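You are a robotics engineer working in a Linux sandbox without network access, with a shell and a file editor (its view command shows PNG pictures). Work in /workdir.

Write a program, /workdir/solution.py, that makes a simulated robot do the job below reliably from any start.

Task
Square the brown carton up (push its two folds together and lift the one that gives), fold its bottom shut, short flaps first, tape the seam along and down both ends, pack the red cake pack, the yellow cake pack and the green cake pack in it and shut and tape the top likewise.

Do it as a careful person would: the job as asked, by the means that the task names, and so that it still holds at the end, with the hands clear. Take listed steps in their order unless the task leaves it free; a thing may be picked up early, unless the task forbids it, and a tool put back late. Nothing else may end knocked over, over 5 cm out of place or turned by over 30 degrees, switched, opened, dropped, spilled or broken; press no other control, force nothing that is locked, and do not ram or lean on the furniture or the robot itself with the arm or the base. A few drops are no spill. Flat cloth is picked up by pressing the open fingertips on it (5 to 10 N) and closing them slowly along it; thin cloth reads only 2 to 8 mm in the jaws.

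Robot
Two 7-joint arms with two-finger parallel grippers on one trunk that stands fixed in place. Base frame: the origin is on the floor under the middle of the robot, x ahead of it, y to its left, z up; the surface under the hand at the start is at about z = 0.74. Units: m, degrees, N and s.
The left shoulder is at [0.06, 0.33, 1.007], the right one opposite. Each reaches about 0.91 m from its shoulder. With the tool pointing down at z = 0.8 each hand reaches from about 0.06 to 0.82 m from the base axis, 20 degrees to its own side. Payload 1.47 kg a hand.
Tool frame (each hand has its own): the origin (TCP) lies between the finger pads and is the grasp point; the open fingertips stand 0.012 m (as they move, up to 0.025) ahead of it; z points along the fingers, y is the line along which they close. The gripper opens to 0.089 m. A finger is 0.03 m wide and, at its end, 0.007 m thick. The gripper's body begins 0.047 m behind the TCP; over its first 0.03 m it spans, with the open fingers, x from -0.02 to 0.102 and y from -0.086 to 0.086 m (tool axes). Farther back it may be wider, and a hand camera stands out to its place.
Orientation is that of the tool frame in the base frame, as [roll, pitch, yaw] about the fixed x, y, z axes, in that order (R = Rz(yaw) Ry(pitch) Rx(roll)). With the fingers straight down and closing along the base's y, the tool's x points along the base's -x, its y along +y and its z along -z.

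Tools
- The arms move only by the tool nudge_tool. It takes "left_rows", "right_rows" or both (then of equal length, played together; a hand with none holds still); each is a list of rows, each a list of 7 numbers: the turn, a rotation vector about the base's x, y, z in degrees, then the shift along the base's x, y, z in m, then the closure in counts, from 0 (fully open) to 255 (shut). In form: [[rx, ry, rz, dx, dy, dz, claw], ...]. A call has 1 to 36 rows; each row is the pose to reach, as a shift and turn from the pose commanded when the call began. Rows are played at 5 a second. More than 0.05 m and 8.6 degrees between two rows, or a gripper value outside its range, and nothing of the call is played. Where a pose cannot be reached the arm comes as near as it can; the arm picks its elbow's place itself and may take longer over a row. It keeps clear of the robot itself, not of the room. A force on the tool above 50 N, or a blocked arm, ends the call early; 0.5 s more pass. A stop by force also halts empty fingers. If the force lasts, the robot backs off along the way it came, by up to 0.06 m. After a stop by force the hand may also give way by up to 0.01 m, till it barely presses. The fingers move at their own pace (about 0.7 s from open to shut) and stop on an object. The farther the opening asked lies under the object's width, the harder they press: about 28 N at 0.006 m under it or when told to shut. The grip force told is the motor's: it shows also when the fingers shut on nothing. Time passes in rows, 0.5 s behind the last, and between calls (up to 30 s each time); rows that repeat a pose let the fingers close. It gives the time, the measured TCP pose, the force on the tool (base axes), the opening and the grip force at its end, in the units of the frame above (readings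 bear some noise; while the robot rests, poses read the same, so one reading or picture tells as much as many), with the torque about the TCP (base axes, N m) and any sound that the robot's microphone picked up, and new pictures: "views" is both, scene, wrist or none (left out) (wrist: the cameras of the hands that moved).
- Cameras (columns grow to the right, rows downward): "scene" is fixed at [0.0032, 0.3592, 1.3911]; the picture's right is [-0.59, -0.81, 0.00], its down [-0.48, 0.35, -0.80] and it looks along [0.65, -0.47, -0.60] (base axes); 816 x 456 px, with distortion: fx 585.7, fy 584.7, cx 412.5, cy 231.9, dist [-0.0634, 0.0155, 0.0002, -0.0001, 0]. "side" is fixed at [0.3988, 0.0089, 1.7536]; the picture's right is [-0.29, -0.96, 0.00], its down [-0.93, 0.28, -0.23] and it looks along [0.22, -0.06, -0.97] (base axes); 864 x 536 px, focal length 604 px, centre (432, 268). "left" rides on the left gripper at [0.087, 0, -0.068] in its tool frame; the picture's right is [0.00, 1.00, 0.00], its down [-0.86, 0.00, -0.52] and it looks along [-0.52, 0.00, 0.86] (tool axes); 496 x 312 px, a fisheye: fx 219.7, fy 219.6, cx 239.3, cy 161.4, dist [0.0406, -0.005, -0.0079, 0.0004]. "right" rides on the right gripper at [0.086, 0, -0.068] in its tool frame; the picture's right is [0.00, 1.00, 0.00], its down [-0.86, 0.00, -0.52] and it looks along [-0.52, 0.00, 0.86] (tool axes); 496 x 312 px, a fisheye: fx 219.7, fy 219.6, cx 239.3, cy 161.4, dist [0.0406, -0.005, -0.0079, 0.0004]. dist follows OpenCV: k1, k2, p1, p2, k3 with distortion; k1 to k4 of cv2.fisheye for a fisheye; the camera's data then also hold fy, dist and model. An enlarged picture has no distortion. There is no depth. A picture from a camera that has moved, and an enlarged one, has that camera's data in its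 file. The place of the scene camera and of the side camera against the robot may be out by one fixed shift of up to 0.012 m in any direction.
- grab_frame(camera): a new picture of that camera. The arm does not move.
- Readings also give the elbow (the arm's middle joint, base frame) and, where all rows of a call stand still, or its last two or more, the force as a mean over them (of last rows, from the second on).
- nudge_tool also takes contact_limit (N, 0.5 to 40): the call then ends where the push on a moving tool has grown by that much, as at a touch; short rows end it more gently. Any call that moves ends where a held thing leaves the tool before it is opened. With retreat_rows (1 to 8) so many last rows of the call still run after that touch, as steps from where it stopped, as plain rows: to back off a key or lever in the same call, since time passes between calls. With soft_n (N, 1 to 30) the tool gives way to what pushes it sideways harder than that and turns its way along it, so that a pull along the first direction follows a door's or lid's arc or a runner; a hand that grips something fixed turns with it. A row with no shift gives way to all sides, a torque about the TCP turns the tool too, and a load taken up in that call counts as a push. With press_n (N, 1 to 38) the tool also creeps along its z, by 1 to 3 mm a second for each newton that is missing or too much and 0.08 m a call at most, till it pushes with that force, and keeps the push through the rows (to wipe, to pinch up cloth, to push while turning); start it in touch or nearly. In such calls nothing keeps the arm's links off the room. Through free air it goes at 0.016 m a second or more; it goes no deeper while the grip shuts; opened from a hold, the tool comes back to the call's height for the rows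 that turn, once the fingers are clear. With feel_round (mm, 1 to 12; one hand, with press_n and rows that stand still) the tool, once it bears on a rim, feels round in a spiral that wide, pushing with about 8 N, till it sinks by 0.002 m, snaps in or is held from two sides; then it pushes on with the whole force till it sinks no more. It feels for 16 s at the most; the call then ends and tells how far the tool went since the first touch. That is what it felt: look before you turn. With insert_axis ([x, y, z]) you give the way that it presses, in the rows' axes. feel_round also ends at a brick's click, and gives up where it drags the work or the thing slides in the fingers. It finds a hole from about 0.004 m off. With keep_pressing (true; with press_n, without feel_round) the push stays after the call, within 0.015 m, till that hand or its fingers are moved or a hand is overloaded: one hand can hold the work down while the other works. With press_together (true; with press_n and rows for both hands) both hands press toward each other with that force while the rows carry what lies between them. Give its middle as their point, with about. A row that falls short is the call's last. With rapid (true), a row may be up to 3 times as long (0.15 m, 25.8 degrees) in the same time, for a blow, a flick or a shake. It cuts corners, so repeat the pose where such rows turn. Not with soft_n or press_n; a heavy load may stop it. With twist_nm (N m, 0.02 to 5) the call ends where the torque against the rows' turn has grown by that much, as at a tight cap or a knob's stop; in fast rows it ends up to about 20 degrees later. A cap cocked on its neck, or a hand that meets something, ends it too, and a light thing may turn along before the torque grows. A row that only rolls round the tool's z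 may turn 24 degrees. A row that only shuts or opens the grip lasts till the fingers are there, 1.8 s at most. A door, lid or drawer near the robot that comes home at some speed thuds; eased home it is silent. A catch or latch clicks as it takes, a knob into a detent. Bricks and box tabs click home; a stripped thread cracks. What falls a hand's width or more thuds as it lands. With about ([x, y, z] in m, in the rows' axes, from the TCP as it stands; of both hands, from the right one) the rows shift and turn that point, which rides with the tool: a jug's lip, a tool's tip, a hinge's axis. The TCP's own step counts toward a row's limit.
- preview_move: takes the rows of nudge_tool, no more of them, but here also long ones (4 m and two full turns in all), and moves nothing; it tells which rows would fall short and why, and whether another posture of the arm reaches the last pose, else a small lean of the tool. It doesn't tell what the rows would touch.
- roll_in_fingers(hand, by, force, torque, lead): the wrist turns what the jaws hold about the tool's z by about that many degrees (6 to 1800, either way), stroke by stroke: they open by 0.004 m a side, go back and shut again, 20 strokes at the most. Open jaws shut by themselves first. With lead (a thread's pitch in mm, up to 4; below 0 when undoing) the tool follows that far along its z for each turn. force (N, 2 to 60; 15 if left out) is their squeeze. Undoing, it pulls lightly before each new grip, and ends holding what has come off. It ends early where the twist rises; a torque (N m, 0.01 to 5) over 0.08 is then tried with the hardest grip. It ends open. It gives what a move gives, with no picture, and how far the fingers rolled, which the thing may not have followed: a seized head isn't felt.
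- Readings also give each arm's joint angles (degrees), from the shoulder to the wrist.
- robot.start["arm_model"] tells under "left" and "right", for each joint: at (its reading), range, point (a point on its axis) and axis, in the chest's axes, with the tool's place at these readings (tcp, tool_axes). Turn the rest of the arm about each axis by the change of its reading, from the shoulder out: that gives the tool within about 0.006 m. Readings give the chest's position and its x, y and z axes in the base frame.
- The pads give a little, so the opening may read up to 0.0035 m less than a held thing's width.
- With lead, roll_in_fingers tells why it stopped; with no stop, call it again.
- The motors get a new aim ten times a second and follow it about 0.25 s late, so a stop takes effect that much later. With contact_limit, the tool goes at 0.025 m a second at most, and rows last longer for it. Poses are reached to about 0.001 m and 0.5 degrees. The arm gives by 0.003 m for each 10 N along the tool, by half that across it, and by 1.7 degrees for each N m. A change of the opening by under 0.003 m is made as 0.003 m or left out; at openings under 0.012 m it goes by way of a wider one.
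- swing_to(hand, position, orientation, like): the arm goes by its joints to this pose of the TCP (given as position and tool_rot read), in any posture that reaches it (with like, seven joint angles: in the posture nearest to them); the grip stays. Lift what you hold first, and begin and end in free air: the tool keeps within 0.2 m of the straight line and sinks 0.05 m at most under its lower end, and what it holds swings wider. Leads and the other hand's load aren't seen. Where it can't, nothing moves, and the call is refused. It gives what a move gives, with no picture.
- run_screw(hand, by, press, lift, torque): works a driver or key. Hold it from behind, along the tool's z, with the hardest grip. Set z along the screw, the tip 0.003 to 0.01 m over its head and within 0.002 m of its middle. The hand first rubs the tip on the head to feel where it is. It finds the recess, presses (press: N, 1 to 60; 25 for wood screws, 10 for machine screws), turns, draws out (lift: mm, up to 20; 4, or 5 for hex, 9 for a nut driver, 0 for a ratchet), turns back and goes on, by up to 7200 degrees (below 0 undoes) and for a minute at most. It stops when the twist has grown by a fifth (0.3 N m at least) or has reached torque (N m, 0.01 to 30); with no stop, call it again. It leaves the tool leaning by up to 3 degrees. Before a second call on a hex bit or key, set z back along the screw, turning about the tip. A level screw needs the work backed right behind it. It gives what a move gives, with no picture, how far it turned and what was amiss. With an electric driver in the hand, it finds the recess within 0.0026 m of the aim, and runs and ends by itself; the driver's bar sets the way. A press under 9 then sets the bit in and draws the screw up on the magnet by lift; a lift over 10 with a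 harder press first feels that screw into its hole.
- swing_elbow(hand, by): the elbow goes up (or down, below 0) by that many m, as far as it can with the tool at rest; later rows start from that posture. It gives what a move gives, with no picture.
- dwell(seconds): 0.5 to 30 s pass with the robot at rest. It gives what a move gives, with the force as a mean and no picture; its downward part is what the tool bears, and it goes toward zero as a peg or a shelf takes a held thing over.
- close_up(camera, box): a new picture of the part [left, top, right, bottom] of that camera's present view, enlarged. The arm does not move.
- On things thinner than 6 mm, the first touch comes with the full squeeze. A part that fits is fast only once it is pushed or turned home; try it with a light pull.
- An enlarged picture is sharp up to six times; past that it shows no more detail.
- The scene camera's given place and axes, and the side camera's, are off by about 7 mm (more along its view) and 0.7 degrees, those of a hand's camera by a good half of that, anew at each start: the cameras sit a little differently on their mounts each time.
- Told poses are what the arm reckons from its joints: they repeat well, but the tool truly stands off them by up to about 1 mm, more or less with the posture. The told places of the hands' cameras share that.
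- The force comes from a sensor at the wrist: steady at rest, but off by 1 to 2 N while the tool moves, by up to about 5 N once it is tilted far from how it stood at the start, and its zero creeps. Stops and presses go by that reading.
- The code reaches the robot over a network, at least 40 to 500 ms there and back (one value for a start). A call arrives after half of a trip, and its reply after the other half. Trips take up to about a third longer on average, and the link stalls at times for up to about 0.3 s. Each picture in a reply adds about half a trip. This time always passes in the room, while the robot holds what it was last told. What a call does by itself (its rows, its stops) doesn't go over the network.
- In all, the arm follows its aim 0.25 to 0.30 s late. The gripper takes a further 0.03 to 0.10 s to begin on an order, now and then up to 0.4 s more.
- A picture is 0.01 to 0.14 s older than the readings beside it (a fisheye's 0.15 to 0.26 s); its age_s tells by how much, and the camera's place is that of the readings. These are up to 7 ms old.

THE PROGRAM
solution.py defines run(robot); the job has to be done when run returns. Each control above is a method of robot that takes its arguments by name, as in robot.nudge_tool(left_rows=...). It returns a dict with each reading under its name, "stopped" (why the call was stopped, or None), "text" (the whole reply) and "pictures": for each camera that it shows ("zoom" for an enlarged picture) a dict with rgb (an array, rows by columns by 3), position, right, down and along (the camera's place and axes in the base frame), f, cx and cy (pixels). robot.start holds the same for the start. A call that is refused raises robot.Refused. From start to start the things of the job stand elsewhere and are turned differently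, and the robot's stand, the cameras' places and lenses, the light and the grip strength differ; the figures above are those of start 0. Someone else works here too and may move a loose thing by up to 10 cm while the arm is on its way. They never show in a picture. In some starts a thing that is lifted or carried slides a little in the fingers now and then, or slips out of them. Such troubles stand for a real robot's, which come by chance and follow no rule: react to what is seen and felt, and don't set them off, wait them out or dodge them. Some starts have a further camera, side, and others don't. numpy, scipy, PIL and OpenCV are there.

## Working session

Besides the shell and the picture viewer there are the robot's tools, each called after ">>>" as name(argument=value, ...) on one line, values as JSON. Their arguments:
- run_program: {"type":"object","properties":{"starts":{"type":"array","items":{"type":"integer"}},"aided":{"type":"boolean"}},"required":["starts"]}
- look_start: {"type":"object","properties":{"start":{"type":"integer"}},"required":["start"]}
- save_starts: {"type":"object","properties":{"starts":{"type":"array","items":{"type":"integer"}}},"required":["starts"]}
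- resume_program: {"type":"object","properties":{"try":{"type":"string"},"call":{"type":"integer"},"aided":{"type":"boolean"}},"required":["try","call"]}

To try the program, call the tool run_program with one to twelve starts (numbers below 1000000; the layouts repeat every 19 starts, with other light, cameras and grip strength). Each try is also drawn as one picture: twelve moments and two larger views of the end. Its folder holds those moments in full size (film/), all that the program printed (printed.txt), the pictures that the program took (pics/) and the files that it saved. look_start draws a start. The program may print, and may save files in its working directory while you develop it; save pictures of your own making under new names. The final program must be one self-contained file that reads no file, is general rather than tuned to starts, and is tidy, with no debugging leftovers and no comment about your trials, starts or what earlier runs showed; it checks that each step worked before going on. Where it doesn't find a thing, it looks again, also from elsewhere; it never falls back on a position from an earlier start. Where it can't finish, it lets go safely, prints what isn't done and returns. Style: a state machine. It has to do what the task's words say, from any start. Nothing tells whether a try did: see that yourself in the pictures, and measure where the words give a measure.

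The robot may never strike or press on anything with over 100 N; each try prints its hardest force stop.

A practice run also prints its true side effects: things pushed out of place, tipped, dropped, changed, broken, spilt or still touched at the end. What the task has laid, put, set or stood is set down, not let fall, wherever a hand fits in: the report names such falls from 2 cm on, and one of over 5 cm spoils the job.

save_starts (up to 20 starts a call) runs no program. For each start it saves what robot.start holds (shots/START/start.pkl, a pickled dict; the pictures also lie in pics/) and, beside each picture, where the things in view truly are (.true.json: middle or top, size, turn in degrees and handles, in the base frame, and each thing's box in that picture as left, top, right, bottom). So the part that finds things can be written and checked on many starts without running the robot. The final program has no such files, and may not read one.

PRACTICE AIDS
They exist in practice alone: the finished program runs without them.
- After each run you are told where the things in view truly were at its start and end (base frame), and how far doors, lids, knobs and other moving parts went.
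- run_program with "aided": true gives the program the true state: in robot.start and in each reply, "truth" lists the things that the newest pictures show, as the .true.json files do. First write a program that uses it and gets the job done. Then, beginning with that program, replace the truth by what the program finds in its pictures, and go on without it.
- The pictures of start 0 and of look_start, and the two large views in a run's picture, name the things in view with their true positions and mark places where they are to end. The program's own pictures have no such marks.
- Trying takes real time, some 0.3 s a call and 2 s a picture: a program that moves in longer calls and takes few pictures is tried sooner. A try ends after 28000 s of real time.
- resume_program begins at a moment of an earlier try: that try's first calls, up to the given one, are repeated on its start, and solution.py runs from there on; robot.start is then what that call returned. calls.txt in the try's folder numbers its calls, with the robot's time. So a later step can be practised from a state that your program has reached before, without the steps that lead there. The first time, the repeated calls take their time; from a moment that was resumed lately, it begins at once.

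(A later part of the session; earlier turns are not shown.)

```bash
cd /workdir && sed -n 330,680p dev/f_eyes.py
```

```text
    def __init__(self, kind, solid, roll=0):
        self.kind, self.solid = kind, box([0, 0, 0], solid[:, :3] @ turn(X, roll), 2 * solid[:, 4])
        super().__init__(*solid[:, 3], 0, 0, 0)

    def parts(self):
        return [(self.kind, self.solid)]

    def pose(self):
        return Rotation.from_rotvec(self.numbers[3:]).as_matrix(), self.numbers[:3]


class Pack(Thing):
    """A cake pack, lying on a face or on a long side, on the table or on the carton's floor. A fall may tilt it."""
    swivel = 2  # how far it is apt to pivot in the jaws

    def __init__(self, colour, x, y, yaw, size=PACK, floor=0.0, tilt=EYE):
        self.colour, self.name, self.size, self.floor, self.tilt = colour, colour + ' pack', size, floor, tilt
        self.outline = np.outer(size[:2], (-0.5, 0.5))
        super().__init__(x, y, yaw)

    def parts(self):
        return [('pack', box([0, 0, self.size[2] / 2], EYE, self.size))]

    def pose(self):
        return turn(Z, self.numbers[2]) @ self.tilt, np.array([*self.numbers[:2], TABLE + self.floor])

    def lay(self, x, y, yaw):
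        self.become(Pack(self.colour, x, y, yaw, self.size))

    def shapes(self):
        return [Pack(self.colour, *self.numbers, self.size[[0, 2, 1]])]

    def aspects(self, solid):
        """This pack in the place of a box, with each long face in turn for its top and either end ahead."""
        for spin, roll in itertools.product((0, 180), range(0, 360, 90)):
            turned = turn(Z, spin) @ turn(X, roll)
            axes, size = solid[:, :3] @ turned, 2 * np.abs(solid[:, 4] @ turned)
            (x, y, z), yaw = solid[:, 3] - size[2] / 2 * axes[:, 2], bearing(axes[:, 0])
            yield Pack(self.colour, x, y, yaw, size, z - TABLE, turn(Z, -yaw) @ axes)

    def fallen(self, views, others):
        """The pack as these views show it best after a fall, if they do."""
        fits = fitted([Block(self.colour, solid) for solid in self.guesses(views, others)], views, others)
        fits += fitted([Block(kind, fit.boxes()[0], roll) for fit in (self, *fits[:2])
                        for kind in (self.colour, 'pack') for roll in (0, 45, 90, 135)], views, others)
        likely = [fit for fit in fits if fit.found() and corners(fit.boxes())[:, 2].min() > TABLE - 0.008]
        if likely:
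            return max(self.aspects(max(likely, key=Thing.merit).boxes()[0]), key=lambda pack: pack.tilt[2, 2])

    def guesses(self, views, others, count=6, cell=0.007):
        """Boxes of the pack's size near to here, turned in any way, that lie wholly where the views show its colour."""
        cells, chance = np.zeros((90, 90, 30)), np.random.default_rng(0)
        least = np.array([*self.numbers[:2] - 45 * cell, TABLE - cell])
        index = np.argwhere(cells[1:-1, 1:-1, 1:-1] == 0) + 1
        index = index[share(views, self.colour, least + cell * index) > 0.2]
        if not len(index):
            return []
        cells[tuple(index.T)] = share(views, self.colour, least + cell * index, others)
        middles = least + cell * chance.choice(np.argwhere(cells > 0.8 * cells.max()), 60000)
        turns = Rotation.from_quat(chance.normal(size=(len(middles), 4))).as_matrix()
        spots = np.array(list(itertools.product((-0.45, 0, 0.45), (-0.36, 0.36), (-0.36, 0.36)))) * self.size
        index = np.rint((middles[:, None] + spots @ turns.transpose(0, 2, 1) - least) / cell).astype(int)
        scores, found = cells[tuple(np.clip(index, 0, np.array(cells.shape) - 1).T)].mean(0), []
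        for _ in range(count):
            k = scores.argmax()
            found.append(box(middles[k], turns[k], self.size))
            alike = np.abs(turns[:, :, 0] @ turns[k, :, 0]) > cos(20)
            scores[alike & (np.linalg.norm(middles - middles[k], axis=1) < 0.02)] = -1
        return found

    def balls(self):
        return np.array([(s, 0, self.size[2] / 2, 0.034) for s in (-0.042, 0, 0.042)])

    def looks_right(self, views):
        b, spots = self.boxes()[0], np.array(list(itertools.product(np.linspace(-0.8, 0.8, 7), (-0.6, 0, 0.6), [1])))
        top = b[:, 3] + (spots * b[:, 4]) @ b[:, :3].T
        shown = {colour: sum(v.read(v.kinds[colour] * v.free, top).sum() for v in views) for colour in PACKS}
        return shown[self.colour] == max(shown.values()) > 2

    def pattern(self):
        (u, v), top = self.size[:2] / 2, self.floor + self.size[2]
        return [(self.colour, top, (-u, u, -v, v), 1), (self.colour, self.floor, (-u, u, -v, v), 0.5),
                ('pack', top, (-u, u, -v, v), 0.5),
                (self.colour, top, (-u - 0.03, u + 0.03, -v - 0.03, v + 0.03), -0.5)]


class Gun(Thing):
    """The tape gun: x runs along the handle toward the roller, z along the roll's axle, away from the side plate.

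    It belongs on that plate. Its last three numbers count only after a fall: pitch, roll, how far it is raised."""
    name, yaws, period = 'tape gun', np.arange(-180, 180, 6), 360
    HANDLE, ROLL, ROLLER = np.array([[-0.0915, -0.0175, 0.029], [0.033, 0.01, 0.029], [0.140, -0.049, 0.029]])
    NOSE = ROLLER + 0.012 * X
    ROLLER_RADIUS = 0.014
    swivel = 8  # how far it is apt to pivot in the jaws
    outline = (-0.153, 0.153), (-0.06, 0.06)

    def __init__(self, x, y, yaw, *tumble):
        self.spread = np.array([0.05, 0.05, 20, *((15, 15, 0.03) if tumble else (0, 0, 0))])
        self.tolerance = 0.018 if tumble else 0.007
        super().__init__(x, y, yaw, *(tumble or (0, 0, 0)))
        self.marks = self.marks[(self.marks[:, 0] == 0) | (self.marks[:, 1] != 0)]  # of the discs, only the rims

    def pose(self):
        x, y, yaw, pitch, roll, rise = self.numbers
        axes = turn(Z, yaw) @ turn(Y, pitch) @ turn(X, roll)
        return axes, [x, y, TABLE + rise] + self.ROLL[2] * (Z - axes[:, 2])

    def lay(self, x, y, yaw):
        self.become(Gun(x, y, yaw))

    def balls(self):
        return np.array([*((*(self.ROLL + 0.028 * heading(a)), 0.031) for a in range(0, 360, 60)),
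                         (0.14, -0.049, 0.042, 0.016), (0.14, -0.049, 0.016, 0.016), (0.105, -0.03, 0.029, 0.028),
                         (-0.14, -0.0175, 0.029, 0.018), (-0.11, -0.0175, 0.029, 0.018)])

    @staticmethod
    @functools.cache
    def parts():
        return [('blue', box(Gun.HANDLE + 0.0025 * X, EYE, [0.128, 0.022, 0.028])),
                *((f'blue hub {s}', b) for s in (-1, 1) for b in disc(Gun.ROLL + s * 0.0248 * Z, 0.0365, 0.002)),
                *(('tape', b) for b in disc(Gun.ROLL, 0.053, 0.0496)),
                ('', box([0.115, -0.042, 0.027], EYE, [0.078, 0.042, 0.05])),
                ('', box([0.012, -0.011, 0.001], EYE, [0.105, 0.064, 0.002])),
                ('', box([0.085, -0.028, 0.001], turn(Z, -44), [0.1, 0.04, 0.002]))]

    def pattern(self):
        return [('blue', 0.04, (-0.15, -0.03, -0.029, -0.006), 1), ('blue', 0.053, (0.005, 0.061, -0.018, 0.038), 1),
                ('tape', 0.053, (-0.02, 0.086, -0.043, 0.063), 1)]

    def bulk(self):
        return placed([self.parts()[0][1], box([0.067, 0, 0.029], EYE, [0.174, 0.125, 0.058])], *self.pose())

    def settle(self):
        """Set a fallen gun that seems to lie about on the table exactly on it. Tell whether it can lie as it seems."""
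        lowest = corners(self.boxes())[:, 2].min() - TABLE
        if abs(lowest) < 0.02:
            self.numbers[5] -= lowest
        self.spread[3:] = 0
        return lowest > -0.02

    def rolled(self, roll):
        """A fallen gun with its handle where this one's is, and that roll."""
        other = Gun(*self.numbers[:4], roll, self.numbers[5])
        other.numbers[[0, 1, 5]] += self.middle() - other.middle()
        return other

    def fallen(self, views, others):
        """The gun as these views show it best after a fall, if they do."""
        fits = fitted(self.guesses(views), views, others)
        fits += fitted([fit.rolled(roll) for fit in fits[:3] for roll in (0, 90, 180, 270)], views, others)
        likely = [fit for fit in fits if fit.quality > 0.42 and fit.seen > 60 and fit.settle()]
        return max(likely, key=Thing.merit, default=None)

    def guesses(self, views, count=8):
        """Poses of any kind near to here that have the handle where all views show blue, and the roll in its place."""
        shown = functools.partial(share, views)
        grid = np.mgrid[-0.45:0.45:0.008, -0.45:0.45:0.008, 0.012:0.3:0.008].reshape(3, -1).T
        grid += [*self.numbers[:2], TABLE]
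        blue, chance = grid[shown('blue', grid) > 0.6], np.random.default_rng(0)
        if not len(blue):
            return []
        ends = chance.choice(blue, (2, 40000))
        tail, head = ends[:, np.argsort(np.abs(np.linalg.norm(ends[1] - ends[0], axis=1) - 0.09))[:6000]]
        line = head - tail
        angles = np.column_stack([bearing(line.T), -bearing([np.hypot(*line.T[:2]), line[:, 2]]),
                                  45 * chance.integers(8, size=len(line))])
        turns = Rotation.from_euler('ZYX', angles, degrees=True).as_matrix()

        def at(points):
            return tail[:, None] + (np.array(points) - self.HANDLE + 0.052 * X) @ turns.transpose(0, 2, 1)

        ring = at([self.ROLL + 0.043 * heading(a) for a in range(-20, 201, 44)])
        scores = (2 * shown('blue', at([self.HANDLE + s * X for s in np.linspace(-0.055, 0.045, 6)])).mean(1)
                  - 0.5 * shown('blue', at([self.HANDLE - 0.072 * X]))[:, 0] + shown('tape', ring).mean(1)
                  + 0.3 * shown('pack', at([self.ROLLER]))[:, 0])
        scores -= 30 * shortfall(ring[..., 2].min(1), TABLE - 0.005)
        middles, found = at([self.ROLL * Z])[:, 0], []
        for _ in range(count):
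            k = scores.argmax()
            found.append(Gun(*middles[k, :2], *angles[k], middles[k, 2] - TABLE - self.ROLL[2]))
            alike = np.abs(wrap(angles - angles[k])).max(1) < 30
            scores[alike & (np.linalg.norm(middles - middles[k], axis=1) < 0.05)] = -1
        return found


class Held(Thing):
    """A thing in a hand's jaws. They come down its z to a point of it and close across its y; or they are rolled from
    there about its x. They are pitched toward that x, with the camera on that side (1) or on the other (-1).

    Its numbers: how far they have slid along and across it since, and pivoted, and how far it seems to lie aside."""
    least_seen, least_quality = 8, 0.42

    def __init__(self, thing, hand, point, pitch, side=1, roll=0, hangs=False):
        self.thing, self.hand, self.point, self.pitch, self.side = thing, hand, np.array(point), pitch, side
        self.rolled, self.hangs, self.tool = turn(X, roll), hangs, None
        self.width = self.squeezed = 2 * thing.parts()[0][1][1, 4]
        super().__init__(0, 0, 0, 0)
        self.marks = thing.marks

    def parts(self):
        return self.thing.parts()

    def grip(self):
        """The tool's axes and place in the thing's frame."""
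        along, up, pivot, _ = self.numbers
        axes = self.rolled @ turn(Y, -self.pitch - pivot) @ frame(-Z, self.side * X)
        return axes, self.point + self.rolled @ [along, 0, up] - 0.013 * self.hangs * axes[:, 2]

    def pose(self):
        R, p = self.grip()
        return self.tool.R @ R.T, self.tool.p + self.tool.R @ (self.numbers[3] * Y - R.T @ p)

    def hand_for(self, axes, origin, claw=255, lift=0.0):
        """The pose of the hand that gives the thing this pose, or one that much higher."""
        R, p = self.grip()
        return Pose(origin + axes @ p + lift * Z, axes @ R, claw)

    def balls(self):
        (R, p), balls = self.grip(), self.thing.balls()
        return np.column_stack([(balls[:, :3] - p) @ R, balls[:, 3] + 0.02 * self.hangs])

    def pivoted(self, angle):
        other = copy.copy(self)
        other.numbers = self.numbers + [0, 0, angle, 0]
        return other

    def roll_shown(self, view):
        """How much of the gun's roll shows in its colours; its blue hub counts for half, as the handle is blue too."""
        rim = corners(self.boxes()[self.kinds == 'tape'])
        points = rim.mean(0) + np.array([0.3, 0.6, 0.85])[:, None, None] * (rim - rim.mean(0))
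        return view.read(np.maximum(view.kinds['tape'], view.kinds['blue'] / 2), points).mean()

    def as_shown(self, view):
        """This hold as the view shows it, if it does. A slide across the jaws looks much like a pivot, and so it
        counts only where it shows plainly."""
        if self.hangs:
            fit = max((self.pivoted(angle) for angle in range(-45, 46, 3)), key=lambda fit: fit.roll_shown(view))
            return fit if fit.roll_shown(view) > 0.3 else self
        firm, slid = self.pivoted(0), self.pivoted(0)
        for fit, across in ((firm, 0.0015), (slid, 0.006)):
            fit.spread = np.array([0.006, across, self.thing.swivel, 0.0015])
            adjust([fit], [view], [], (16, 10, 5, 3, 3))
        fit = slid if slid.quality > firm.quality + 0.15 or not firm.found() else firm
        return fit if fit.found() else self

    def raised(self, axes, origin, dip):
        """The pose of a gun that the jaws have raised from this one till it dips by that angle. It rolls on its roll
        while its nose is in the air, and then turns about its nose."""
        jaws = axes @ self.rolled[:, 1]
        turned = turn(jaws * np.sign(jaws @ np.cross(Z, axes[:, 0])), dip + np.degrees(np.arcsin(axes[2, 0]))) @ axes
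        before, after = (max(0, R[2] @ (Gun.NOSE - Gun.ROLL)) for R in (axes, turned))
        return turned, origin + (axes - turned) @ Gun.NOSE + (after - before) * Z

    def arc(self, axes, origin, dips, claw):
        """Poses of the hand that raise or lower the gun about its nose. The hand does not turn: the gun pivots."""
        poses = [self.raised(axes, origin, dip) for dip in dips]
        places = [at + R @ self.point for R, at in poses]
        return [shifted(self.hand_for(*poses[0], claw), place - places[0]) for place in places]


class Leaflet(Thing):
    """A leaning board; its origin is the middle of its lower edge."""
    period = 360

    def parts(self):
        slope = turn(X, 63)
        return [('white', box(slope @ [0, 0.1485, -0.001], slope, [0.42, 0.297, 0.002])),
                ('', box([0, 0.165, 0.125], EYE, [0.40, 0.055, 0.25]))]

    def pattern(self):
        return [('white', 0, (-0.2, 0.2, 0, 0.03), 1), ('white', 0, (-0.2, 0.2, -0.03, 0), -1),
                ('table', 0, (-0.2, 0.2, 0, 0.05), -0.5), ('white', 0, (-0.27, -0.22, 0, 0.03), -0.6),
                ('white', 0, (0.22, 0.27, 0, 0.03), -0.6)]


class Carton(Thing):
    """The carton, lying or standing. Its own x runs along its length, its own y toward its far or upper end.

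    Its numbers: x and y of its middle when square, yaw, the angle between its walls, and how far the left, right, near
    and far flaps of that end are folded in. The flaps of the other end are open or shut."""
    name, tolerance, period = 'carton', 0.01, 360

    def __init__(self, standing, other_end_shut, x, y, yaw, squareness=90, flaps=(0, 0, 0, 0), give=(3, 3)):
        self.standing, self.other_end_shut = standing, other_end_shut
        self.spread = np.array([0.05, 0.05, 20, give[0], *np.broadcast_to(give[1], 4)])
        super().__init__(x, y, yaw, squareness, *flaps)

    def pose(self):
        height = LONG_HINGE + (BOARD / 2 if self.other_end_shut else FLAP) if self.standing else WIDTH / 2 + BOARD
        return turn(Z, self.numbers[2]) @ turn(X, 90 * self.standing), np.array([*self.numbers[:2], TABLE + height])

    def parts(self):
        return [('carton', b) for b in self.boards(self.numbers[4:])]

    def middle(self):
        return self.boxes()[:4, :, 3].mean(0)

    def is_shut(self):
        return self.numbers[6:].min() > 78

    def with_flaps(self, flaps, give):
        """The standing carton with its flaps at these angles, which may be off by so much."""
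        return Carton(True, self.other_end_shut, *self.numbers[:4], flaps, (2, give))

    def shapes(self):
        if self.standing:
            stages = (0, 0, 0, 0), (0, 0, -24, -24), (65, 65, -10, -10), (87, 87, 50, -10), (87, 87, 50, 50)
            return [*(self.with_flaps(flaps, 15) for flaps in stages), self.with_flaps((90,) * 4, 2)]
        angles = () if self.is_shut() else (2, 20, 40, 60, 80, 100)
        return [Carton(False, False, *self.numbers[:3], angle, give=(12, 2)) for angle in angles]

    def level_axes(self):
        """Along it from left to right, and across it from near to far."""
        return heading(self.numbers[2]), heading(self.numbers[2] + 90)

    def folded(self, short, near=None, far=None):
        """Its boxes with the flaps at these angles; the long ones stay as they are unless given."""
        long = [self.numbers[6 + k] if angle is None else angle for k, angle in enumerate((near, far))]
        return placed(self.boards([short, short, *long]), *self.pose())

    def hinge(self, flap):
        """The middle of a flap's hinge, and the way inward from it."""
        b = self.folded(0, 0, 0)[8 + flap]
        return b[:, 3] - FLAP / 2 * b[:, 1], b[:, 2]

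    def boards(self, flaps):
        """Four walls, four flaps of the other end, and four flaps at these angles."""
        side = np.array([cos(self.numbers[3]), 0, sin(self.numbers[3])])
        middle, walls, shut, folded = (side - Z) * WIDTH / 2, [], [], []
        sides = (-X * LENGTH, -side), (X * LENGTH, side), (side * WIDTH, -X), (-side * WIDTH, X)
        for (at, along), angle in zip(sides, flaps):
            short = abs(at[0]) == LENGTH
            width, hinge = (WIDTH, SHORT_HINGE) if short else (LENGTH, LONG_HINGE)
            axes = np.column_stack([along, Y, np.cross(along, Y)])
            centre = middle + at / 2 - axes[:, 2] * BOARD / 2
            walls.append(box(centre, axes, [width + BOARD, 2 * hinge + BOARD, BOARD]))
            for end, fold, found in ((-1, 90 * self.other_end_shut, shut), (1, angle, folded)):
                tilted = axes @ turn(X, end * fold)
                found.append(box(centre + end * (hinge * Y + FLAP / 2 * tilted[:, 1]), tilted,
                                 [width - 0.006 * short, FLAP, BOARD]))
        return walls + shut + folded

    def pattern(self):
        u, v, shear = LENGTH / 2, LONG_HINGE + FLAP, WIDTH * cos(self.numbers[3])
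        if self.standing:
            return [('card', h, (-u, u, -WIDTH / 2, WIDTH / 2), 1) for h in (0, self.pose()[1][2] - TABLE + LONG_HINGE)]
        near = -LONG_HINGE if self.other_end_shut else -v
        return [('card', 0.003, (-u, u, near, v), 1),
                ('card', 0.006 + WIDTH * sin(self.numbers[3]), (shear - u, shear + u, near, v), 1),
                ('card', 0.003, (-u - 0.03, u + max(shear, 0) + 0.03, near - 0.03, v + 0.03), -0.5)]
```

```bash
cd /workdir && cat dev/f_hands.py
```

```text
def shifted(pose, shift):
    return pose._replace(p=pose.p + shift)


def tips_on(point, normal, R, claw):
    """The pose that sets the fingertips, centred over the point, against a plane through it."""
    reach = 0.015 * abs(normal @ R[:, 0]) + (opening(claw) / 2 + 0.007) * abs(normal @ R[:, 1])
    return Pose(point + normal * reach - R[:, 2] * fingertip(claw), R, claw)


def edge_at(point, R, side, claw):
    """The pose that has the fingertips' edge at the point: the edge on the camera's side (1) or on the other (-1)."""
    return Pose(point - R @ [side * 0.015, 0, fingertip(claw)], R, claw)


def clearance(balls, avoid, near, beside):
    """The least gap for each set of an arm's balls. The fingers may come closer to things, and touch the near ones."""
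    gap = distance(balls[..., :3], avoid) - balls[..., 3]
    gap[:, :FINGERS] += 0.02
    rest = balls[:, FINGERS:]
    gap[:, FINGERS:] = np.minimum(gap[:, FINGERS:], distance(rest[..., :3], near) - rest[..., 3] + 0.012)
    return np.minimum(gap, ball_gap(balls, beside)).min(1)


def comfort(margin):
    return np.interp(margin, [-0.2, 0, 0.3, 1, 1.5], [-4, -1, 0.3, 1, 1.1])


class Hands:
    """Both arms: what they were last told, what they report, and how they get about."""

    def __init__(self, robot):
        self.robot, self.reading, self.heard = robot, robot.start, ''
        self.arms = {h: Arm(robot.start, h) for h in HANDS}
        self.aim = {h: self.pose(h, claw_for(self.width(h))) for h in HANDS}
        self.load = {h: () for h in HANDS}
        self.chance, self.effort, self.table = np.random.default_rng(0), 1, None

    def call(self, name, **arguments):
        reply = getattr(self.robot, name)(**arguments)
        if 'left_position' in reply:
            self.reading = reply
        self.heard += str(reply.get('heard') or '')
        return reply

    def pose(self, hand, claw=None):
        return Pose(np.array(self.reading[hand + '_position']),
                    Rotation.from_euler('xyz', self.reading[hand + '_tool_rot'], degrees=True).as_matrix(),
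                    self.aim[hand].claw if claw is None else claw)

    def joints(self, hand):
        return np.array(self.reading[hand + '_joint angles'])

    def force(self, hand):
        return np.array(self.reading[hand + '_force'])

    def width(self, hand):
        return self.reading[hand + '_width']

    def squeezes(self, hand):
        return self.reading[hand + '_finger_force'] > 3 and self.width(hand) > 0.004

    def balls_at(self, hand, postures):
        return self.arms[hand].balls(postures, self.aim[hand].claw, self.load[hand])

    def balls(self, hand):
        return self.balls_at(hand, self.joints(hand))[0]

    @contextlib.contextmanager
    def laden(self, hand, load):
        """For a while, reckon with this load in the hand."""
        real, self.load[hand] = self.load[hand], load
        try:
            yield
        finally:
            self.load[hand] = real

    def wait(self, seconds):
        self.call('dwell', seconds=seconds)

    def rows(self, speed, ways):
        """For each hand, the small steps that lead through its poses; and for each step, which pose it makes for."""
        rows, goals = {h: [self.aim[h]] for h in ways}, []
        for k in range(max(map(len, ways.values()))):
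            legs = {h: (rows[h][-1], way[min(k, len(way) - 1)]) for h, way in ways.items()}
            turns = {h: Rotation.from_matrix(b.R @ a.R.T) for h, (a, b) in legs.items()}
            count = int(np.ceil(max(max(1, 5 * np.linalg.norm(b.p - a.p) / speed, np.degrees(turns[h].magnitude()) / 7)
                                    for h, (a, b) in legs.items()) - 1e-6))
            goals += [k] * count
            for h, (a, b) in legs.items():
                rows[h] += [Pose(a.p + f * (b.p - a.p),
                                 Rotation.from_rotvec(f * turns[h].as_rotvec()).as_matrix() @ a.R,
                                 round(a.claw + f * (b.claw - a.claw))) for f in np.arange(1, count + 1) / count]
        return {h: way[1:] for h, way in rows.items()}, goals

    def move(self, speed, touch=None, **ways):
        """Lead the hands through their lists of poses, together. With touch, tell whether a push that hard ended it."""
        rows, goals = self.rows(speed, ways)
        for first in range(0, len(goals), 36):
            reply = self.call('nudge_tool', **({'contact_limit': touch} if touch else {}), **{
                h + '_rows': [[*Rotation.from_matrix(R @ self.aim[h].R.T).as_rotvec(degrees=True).tolist(),
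                               *(p - self.aim[h].p).tolist(), int(claw)] for p, R, claw in way[first:first + 36]]
                for h, way in rows.items()})
            stop, short = reply['stopped'], ''.join(reply[key] for key in reply if 'out of reach' in key)
            played = max(int((re.findall(r'row (\d+)', stop or short) or [36])[0]), 1)
            last = min(first + played, len(goals)) - 1
            self.aim.update({h: way[last] for h, way in rows.items()})
            if stop or short:
                self.aim = {h: self.pose(h) if h in rows or 'force' in str(stop) else self.aim[h] for h in HANDS}
                if stop and touch and 'as was asked' in stop:
                    return True
                require(not stop or 'left the tool' in stop and not any(len(self.load[h]) for h in rows), stop)
                rest = {h: way[min(goals[last], len(way) - 1):] for h, way in ways.items()}
                if not stop:
                    require(all(np.linalg.norm(way[0].p - self.aim[h].p) < 0.05 for h, way in rest.items()),
                            'a hand could not reach its place')
                    rest = {h: way[1:] for h, way in rest.items() if way[1:]}
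                return bool(rest) and self.move(speed, touch, **rest)
        return False

    def shift(self, hand, shift, speed=0.1, touch=None):
        return self.move(speed, touch, **{hand: [shifted(self.aim[hand], shift)]})

    def grip(self, hand, claw):
        self.move(0.1, **{hand: [self.aim[hand]._replace(claw=claw)] * 2})

    def push(self, hand, direction, zero):
        """How hard the hand pushes that way, beyond the force read when it was free."""
        return (zero - self.force(hand)) @ direction

    def press(self, hand, direction, force, zero, give=0.0007, widest=1.0):
        """Step forth or back along the direction till the hand pushes that hard, and tell how far it went.

        give is how far the hand yields to one newton. It goes no farther once its jaws are pried wider than widest."""
        gone = 0
        for _ in range(10):
            missing = force - self.push(hand, direction, zero)
            if -0.3 * force < missing < (0.1 if self.width(hand) < widest else 0.4) * force:
                break
            step = np.clip(missing * give, -4 * give, 0.002 + 0.3 * give * force)
            gone += step
            require(abs(gone) <= 0.013 + 1.5 * give * force, f'the {hand} hand did not meet what it was to press on')
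            self.shift(hand, step * direction, 0.03)
        return gone

    def plans(self, hand, options, make, avoid, near=None, beside=None, like=None, seeds=24):
        """For each option, make gives a list of poses: these as ways for the arm, those that it can follow best first.

        The arm keeps off the boxes in avoid. For each pose, near holds boxes that only the fingers may touch, and
        beside the other arm's balls. A posture like the given one, or else like the present one, is preferred."""
        arm, options = self.arms[hand], list(options)
        ways = [make(*option) for option in options]
        starts = np.array([self.joints(hand) if like is None else like, *arm.seeds[:seeds * self.effort]])
        owner, q = np.repeat(np.arange(len(ways)), len(starts)), np.tile(starts, (len(ways), 1))
        postures, margins = np.zeros((len(q), 0, 7)), np.full((len(q), 4), 1.5)
        for k, poses in enumerate(zip(*ways)):
            p, R, _ = (np.array(values)[owner] for values in zip(*poses))
            q, error = arm.solve(p, R, q, 8 if k else 25)
            balls = arm.balls(q, poses[0].claw, self.load[hand])
            margins[:, 1:] = np.minimum(margins[:, 1:], np.column_stack([*arm.ease(q, balls), 1.5 - error / 0.001]))
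            able = margins.min(1) > -0.2
            margins[able, 0] = np.minimum(margins[able, 0], clearance(balls[able], avoid, near[k] if near else (),
                                                                      beside[k] if beside else ()) / 0.03)
            keep = margins.min(1) > -0.2
            if not keep.any():
                return []
            postures = np.concatenate([postures, q[:, None]], 1)
            owner, q, postures, margins = owner[keep], q[keep], postures[keep], margins[keep]
        joints = arm.forward(postures[:, 0])[2]
        scores = (comfort(margins).sum(1) + 4 * np.minimum(joints[:, 3, 2], 1.24) - 0.4 * (postures[:, 0, 5] < 0)
                  - (0.003 if like is None else 0.01) * np.abs(postures[:, 0] - starts[0]).max(1))
        kinds = np.column_stack([owner, np.rint(joints[:, 5] / 0.08)])
        ranked = np.argsort(-scores)
        best = ranked[np.sort(np.unique(kinds[ranked], axis=0, return_index=True)[1])][:150]
        balls = np.stack([arm.balls(postures[best, k], pose.claw, self.load[hand])
                          for k, pose in enumerate(ways[0])], 1)
        return [Way(ways[owner[i]], postures[i], b, options[owner[i]], margins[i], scores[i])
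                for i, b in zip(best, balls)]

    def plan(self, hand, *arguments, **named):
        ways = self.plans(hand, *arguments, **named)
        require(ways, f'the {hand} arm has no clear way for the next move', NoWay)
        return ways[0]

    @staticmethod
    def pair(lefts, rights):
        """Of these ways for the two arms, the two that go best together."""
        def swept(way):
            return np.vstack(way.balls[[0, len(way.balls) // 2, -1]])

        require(lefts and rights, 'an arm has no clear way for the next move', NoWay)
        balls, scores = np.array([swept(way) for way in rights]), np.array([way.score for way in rights])
        best, chosen = -np.inf, None
        for left in lefts:
            if left.score + scores[0] + comfort(np.inf) > best:
                margins = ball_gap(balls, swept(left)).min(1) / 0.03
                totals = np.where(margins > -0.2, left.score + scores + comfort(margins), -np.inf)
                if totals.max() > best:
                    best, chosen = totals.max(), {'left': left, 'right': rights[totals.argmax()]}
        require(chosen, 'the arms have no clear way beside each other', NoWay)
        return chosen

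    def swing(self, hand, goal, stride=45):
        """Go to a posture by the joints, in strides so short that the robot takes no way of its own."""
        begin = self.joints(hand)
        for q in np.linspace(begin, goal, int(np.abs(goal - begin).max() / stride) + 2)[1:]:
            (p,), (R,), _, _ = self.arms[hand].forward(q)
            try:
                reply = self.call('swing_to', hand=hand, position=p.tolist(), like=q.tolist(),
                                  orientation=Rotation.from_matrix(R).as_euler('xyz', degrees=True).tolist())
            except self.robot.Refused:
                require(stride > 12, f'the {hand} arm cannot swing there', NoWay)
                self.swing(hand, q, stride / 2)
                continue
            self.aim[hand] = self.pose(hand) if reply['stopped'] else Pose(p, R, self.aim[hand].claw)
            require(not reply['stopped'], reply['stopped'])

    def gaps(self, hand, balls, avoid):
        """For each set of an arm's balls, how far it is from the boxes, the other arm and the robot's trunk."""
        gap = np.minimum(distance(balls[..., :3], avoid) - balls[..., 3], ball_gap(balls, self.balls(OTHER[hand])))
        gap = np.minimum(gap, np.minimum(balls[..., 0] + 0.02, 1.6 - balls[..., 2])).min(1)
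        return np.minimum(gap, self.arms[hand].off_trunk(balls) + 0.015)

    def airy(self, hand, postures, avoid, ends, wanted):
        """Which postures keep the arm as far from all things as wanted, or else as far as at these ends of its way."""
        gaps = self.gaps(hand, self.balls_at(hand, np.vstack([*ends, postures])), avoid)
        return gaps[len(ends):] > min([wanted, *(gaps[:len(ends)] - 0.003)])

    def toll(self, hand, a, b, avoid, steps=16, wary=False):
        """For each pair of postures: the length of the swing between them, and a heavy charge for nearing things.

        If wary, also a charge for having the load high up or near to the table's edge."""
        arm, load = self.arms[hand], self.load[hand]
        a, b = np.broadcast_arrays(a, b)
        q, length = np.linspace(a, b, steps).reshape(-1, 7), np.abs(a - b).max(-1).ravel()
        balls = self.balls_at(hand, q)
        gap = self.gaps(hand, balls, avoid).reshape(steps, -1)
        wanted = np.minimum(np.linspace(gap[0], gap[-1], steps) - 0.005, 0.03 if len(load) else 0.05)
        charge = 100 * shortfall(gap, wanted).max(0) + 1000 * shortfall(gap, np.minimum(wanted, 0.005)).max(0)
        charge += 0.3 * shortfall(gap[[0, -1]], 0.03 if len(load) else 0.05).sum(0) * shortfall(30, length)
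        if len(load):
            charge += 2 * shortfall(0.5, arm.forward(q)[1][:, 2, 2]).reshape(steps, -1).max(0)
        if wary:
            centre = balls[:, -LINKS - len(load):-LINKS, :3].mean(1)
            risk = 30 * (centre[:, 2] - TABLE) ** 2 + 20 * shortfall(inside(centre, self.table), 0.16)
            charge += risk.reshape(steps, -1).mean(0) * (length + 10) / 150
        return (charge + length / 300 + 0.15 * (length > 0.5)).reshape(a.shape[:-1])

    def handiest(self, hand, ways, posture, avoid, end=0):
        """Of the best of these ways, the one that has the wariest route for the load between one end and a posture."""
        def cost(way):
            route = self.lowered(hand, np.array([way.postures[end], posture]), avoid)
            return self.toll(hand, route[:-1], route[1:], avoid, wary=True).sum() - way.score

        require(ways, f'the {hand} arm has no clear way for the next move', NoWay)
        distinct = []
        for way in ways:
            new = all(np.abs(way.postures[0] - other.postures[0]).max() > 50 for other in distinct)
            if new and way.score > ways[0].score - 1:
                distinct.append(way)
        return min(distinct[:5], key=cost)

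    def route(self, hand, first, last, avoid):
        """Postures that lead through free air: straight by the joints, or lifted, or by a posture between."""
        arm = self.arms[hand]
        inward = unit([-0.3, 0.5 * np.sign(arm.shoulder[1]), 0])
        lifts = np.array([0.06 * Z, 0.13 * Z, 0.06 * (Z + inward), 0.13 * (Z + inward), 0.22 * (Z + inward)])

        def lifted(q):
            p, R, _, _ = arm.forward(q)
            places = p + np.vstack([lifts, -0.08 * R[:, :, 2], -0.15 * R[:, :, 2]])
            found, error = arm.solve(places, R, np.tile(q, (len(places), 1)))
            return np.vstack([q, found[(error < 0.001) & self.airy(hand, found, avoid, [q], 0.04)]])

        def cost(a, b):
            return self.toll(hand, a, b, avoid)

        outs, ins = lifted(first), lifted(last)
        leave, arrive = cost(first, outs), cost(last, ins)
        totals = leave[:, None] + cost(outs[:, None], ins) + arrive
        i, j = np.unravel_index(totals.argmin(), totals.shape)
        total, vias = totals.min(), [outs[i], ins[j]]
        for spread, good in ((25, 0.9), (40, 2), (60, 4)):
            if total > np.abs(first - last).max() / 300 + good:
                middles = np.clip(self.chance.normal((first + last) / 2, spread, (150, 7)), arm.low + 5, arm.high - 5)
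                middles = np.vstack([outs[0], middles[self.airy(hand, middles, avoid, [], 0.045)]])
                middles = middles[np.argsort(-np.minimum(*arm.ease(middles, self.balls_at(hand, middles))))[:40]]
                ahead, behind = leave + cost(outs, middles[:, None]), arrive + cost(ins, middles[:, None])
                k = (ahead.min(1) + behind.min(1)).argmin()
                if ahead[k].min() + behind[k].min() < total:
                    total = ahead[k].min() + behind[k].min()
                    vias = [outs[ahead[k].argmin()], middles[k], ins[behind[k].argmin()]]
        return np.array([first, *vias, last])

    def low_postures(self, hand, first, last, avoid, count=900):
        """Postures about the way between two others that have the load just clear of what is under it."""
        arm, load, chance = self.arms[hand], self.load[hand], self.chance
        p, R, _, _ = arm.forward(np.array([first, last]))
        own, centre, share = np.vstack([hand_balls(255), load]), load[:, :3].mean(0), chance.uniform(0, 1, (count, 1))
        spin = Rotation.from_matrix(R[1] @ R[0].T).as_rotvec()
        spins = np.array([spin, spin - 2 * np.pi * unit(spin + 1e-9) * (spin @ spin > 5)])[np.arange(count) % 2]
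        turns = np.clip(chance.normal(share, 0.2), 0, 1) * spins + chance.normal(0, 0.12, (count, 3))
        axes, (begin, end) = Rotation.from_rotvec(turns).as_matrix() @ R[0], p + R @ centre
        places = chance.normal(begin + share * (end - begin), 0.06) - axes @ centre
        places[:, 2] = TABLE + 0.04 - (axes[:, 2] @ own[:, :3].T - own[:, 3]).min(1)
        for _ in range(12):
            gap = distance(places[:, None] + own[:, :3] @ axes.transpose(0, 2, 1), avoid) - own[:, 3]
            places[:, 2] += 0.02 * (gap.min(1) < 0.036)
        q, error = arm.solve(places, axes, chance.normal(first + share * (last - first), 25), 20)
        easy = np.minimum(*arm.ease(q, arm.balls(q, 255))) > 0.1
        return q[(error < 0.01) & easy & self.airy(hand, q, avoid, [], 0.033)][:300]

    def lowered(self, hand, route, avoid):
        """The wariest route for a loaded arm through a web of low postures and those of this route."""
        route = np.vstack([*(np.linspace(a, b, 4)[:3] for a, b in zip(route, route[1:])), route[-1]])
        route = route[self.airy(hand, route, avoid, route[[0, -1]], 0.02)]
        nodes = np.vstack([route, self.low_postures(hand, route[0], route[-1], avoid)])
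        for neighbours, steps in ((10, 6), (30, 16)):
            apart, end = np.abs(nodes[:, None] - nodes).max(-1), len(route) - 1
            linked = apart.argsort().argsort() <= neighbours
            linked[[0, end]] |= apart[[0, end]] < 70
            linked[range(end), range(1, end + 1)] = True
            i, j = np.nonzero(np.triu(linked | linked.T, 1))
            tolls = np.zeros(apart.shape)
            tolls[i, j] = self.toll(hand, nodes[i], nodes[j], avoid, steps, True) + 1e-6
            onward, chain = dijkstra(tolls, False, end, True)[1], [0]
            while chain[-1] != end:
                chain.append(onward[chain[-1]])
            route = nodes = nodes[chain]
        return route

    def travel(self, hand, way, avoid):
        """Go through free air to the beginning of a way. The jaws close before they set out, and open only there."""
        first, last, claw = self.joints(hand), way.postures[0], way.poses[0].claw
        if np.abs(first - last).max() > 1:
            if claw > self.aim[hand].claw:
                self.grip(hand, claw)
            route = self.route(hand, first, last, avoid)
            if len(self.load[hand]):
                route = self.lowered(hand, route, avoid)
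            require(self.toll(hand, route[:-1], route[1:], avoid).sum() < 10,
                    f'the {hand} arm has no clear way to the next place', NoWay)
            for begin, goal in zip(route, route[1:]):
                if np.abs(goal - begin).max() > 0.5:
                    self.swing(hand, goal)
        if claw != self.aim[hand].claw or np.linalg.norm(way.poses[0].p - self.aim[hand].p) > 0.001:
            self.move(0.1, **{hand: way.poses[:1] * 2})
```

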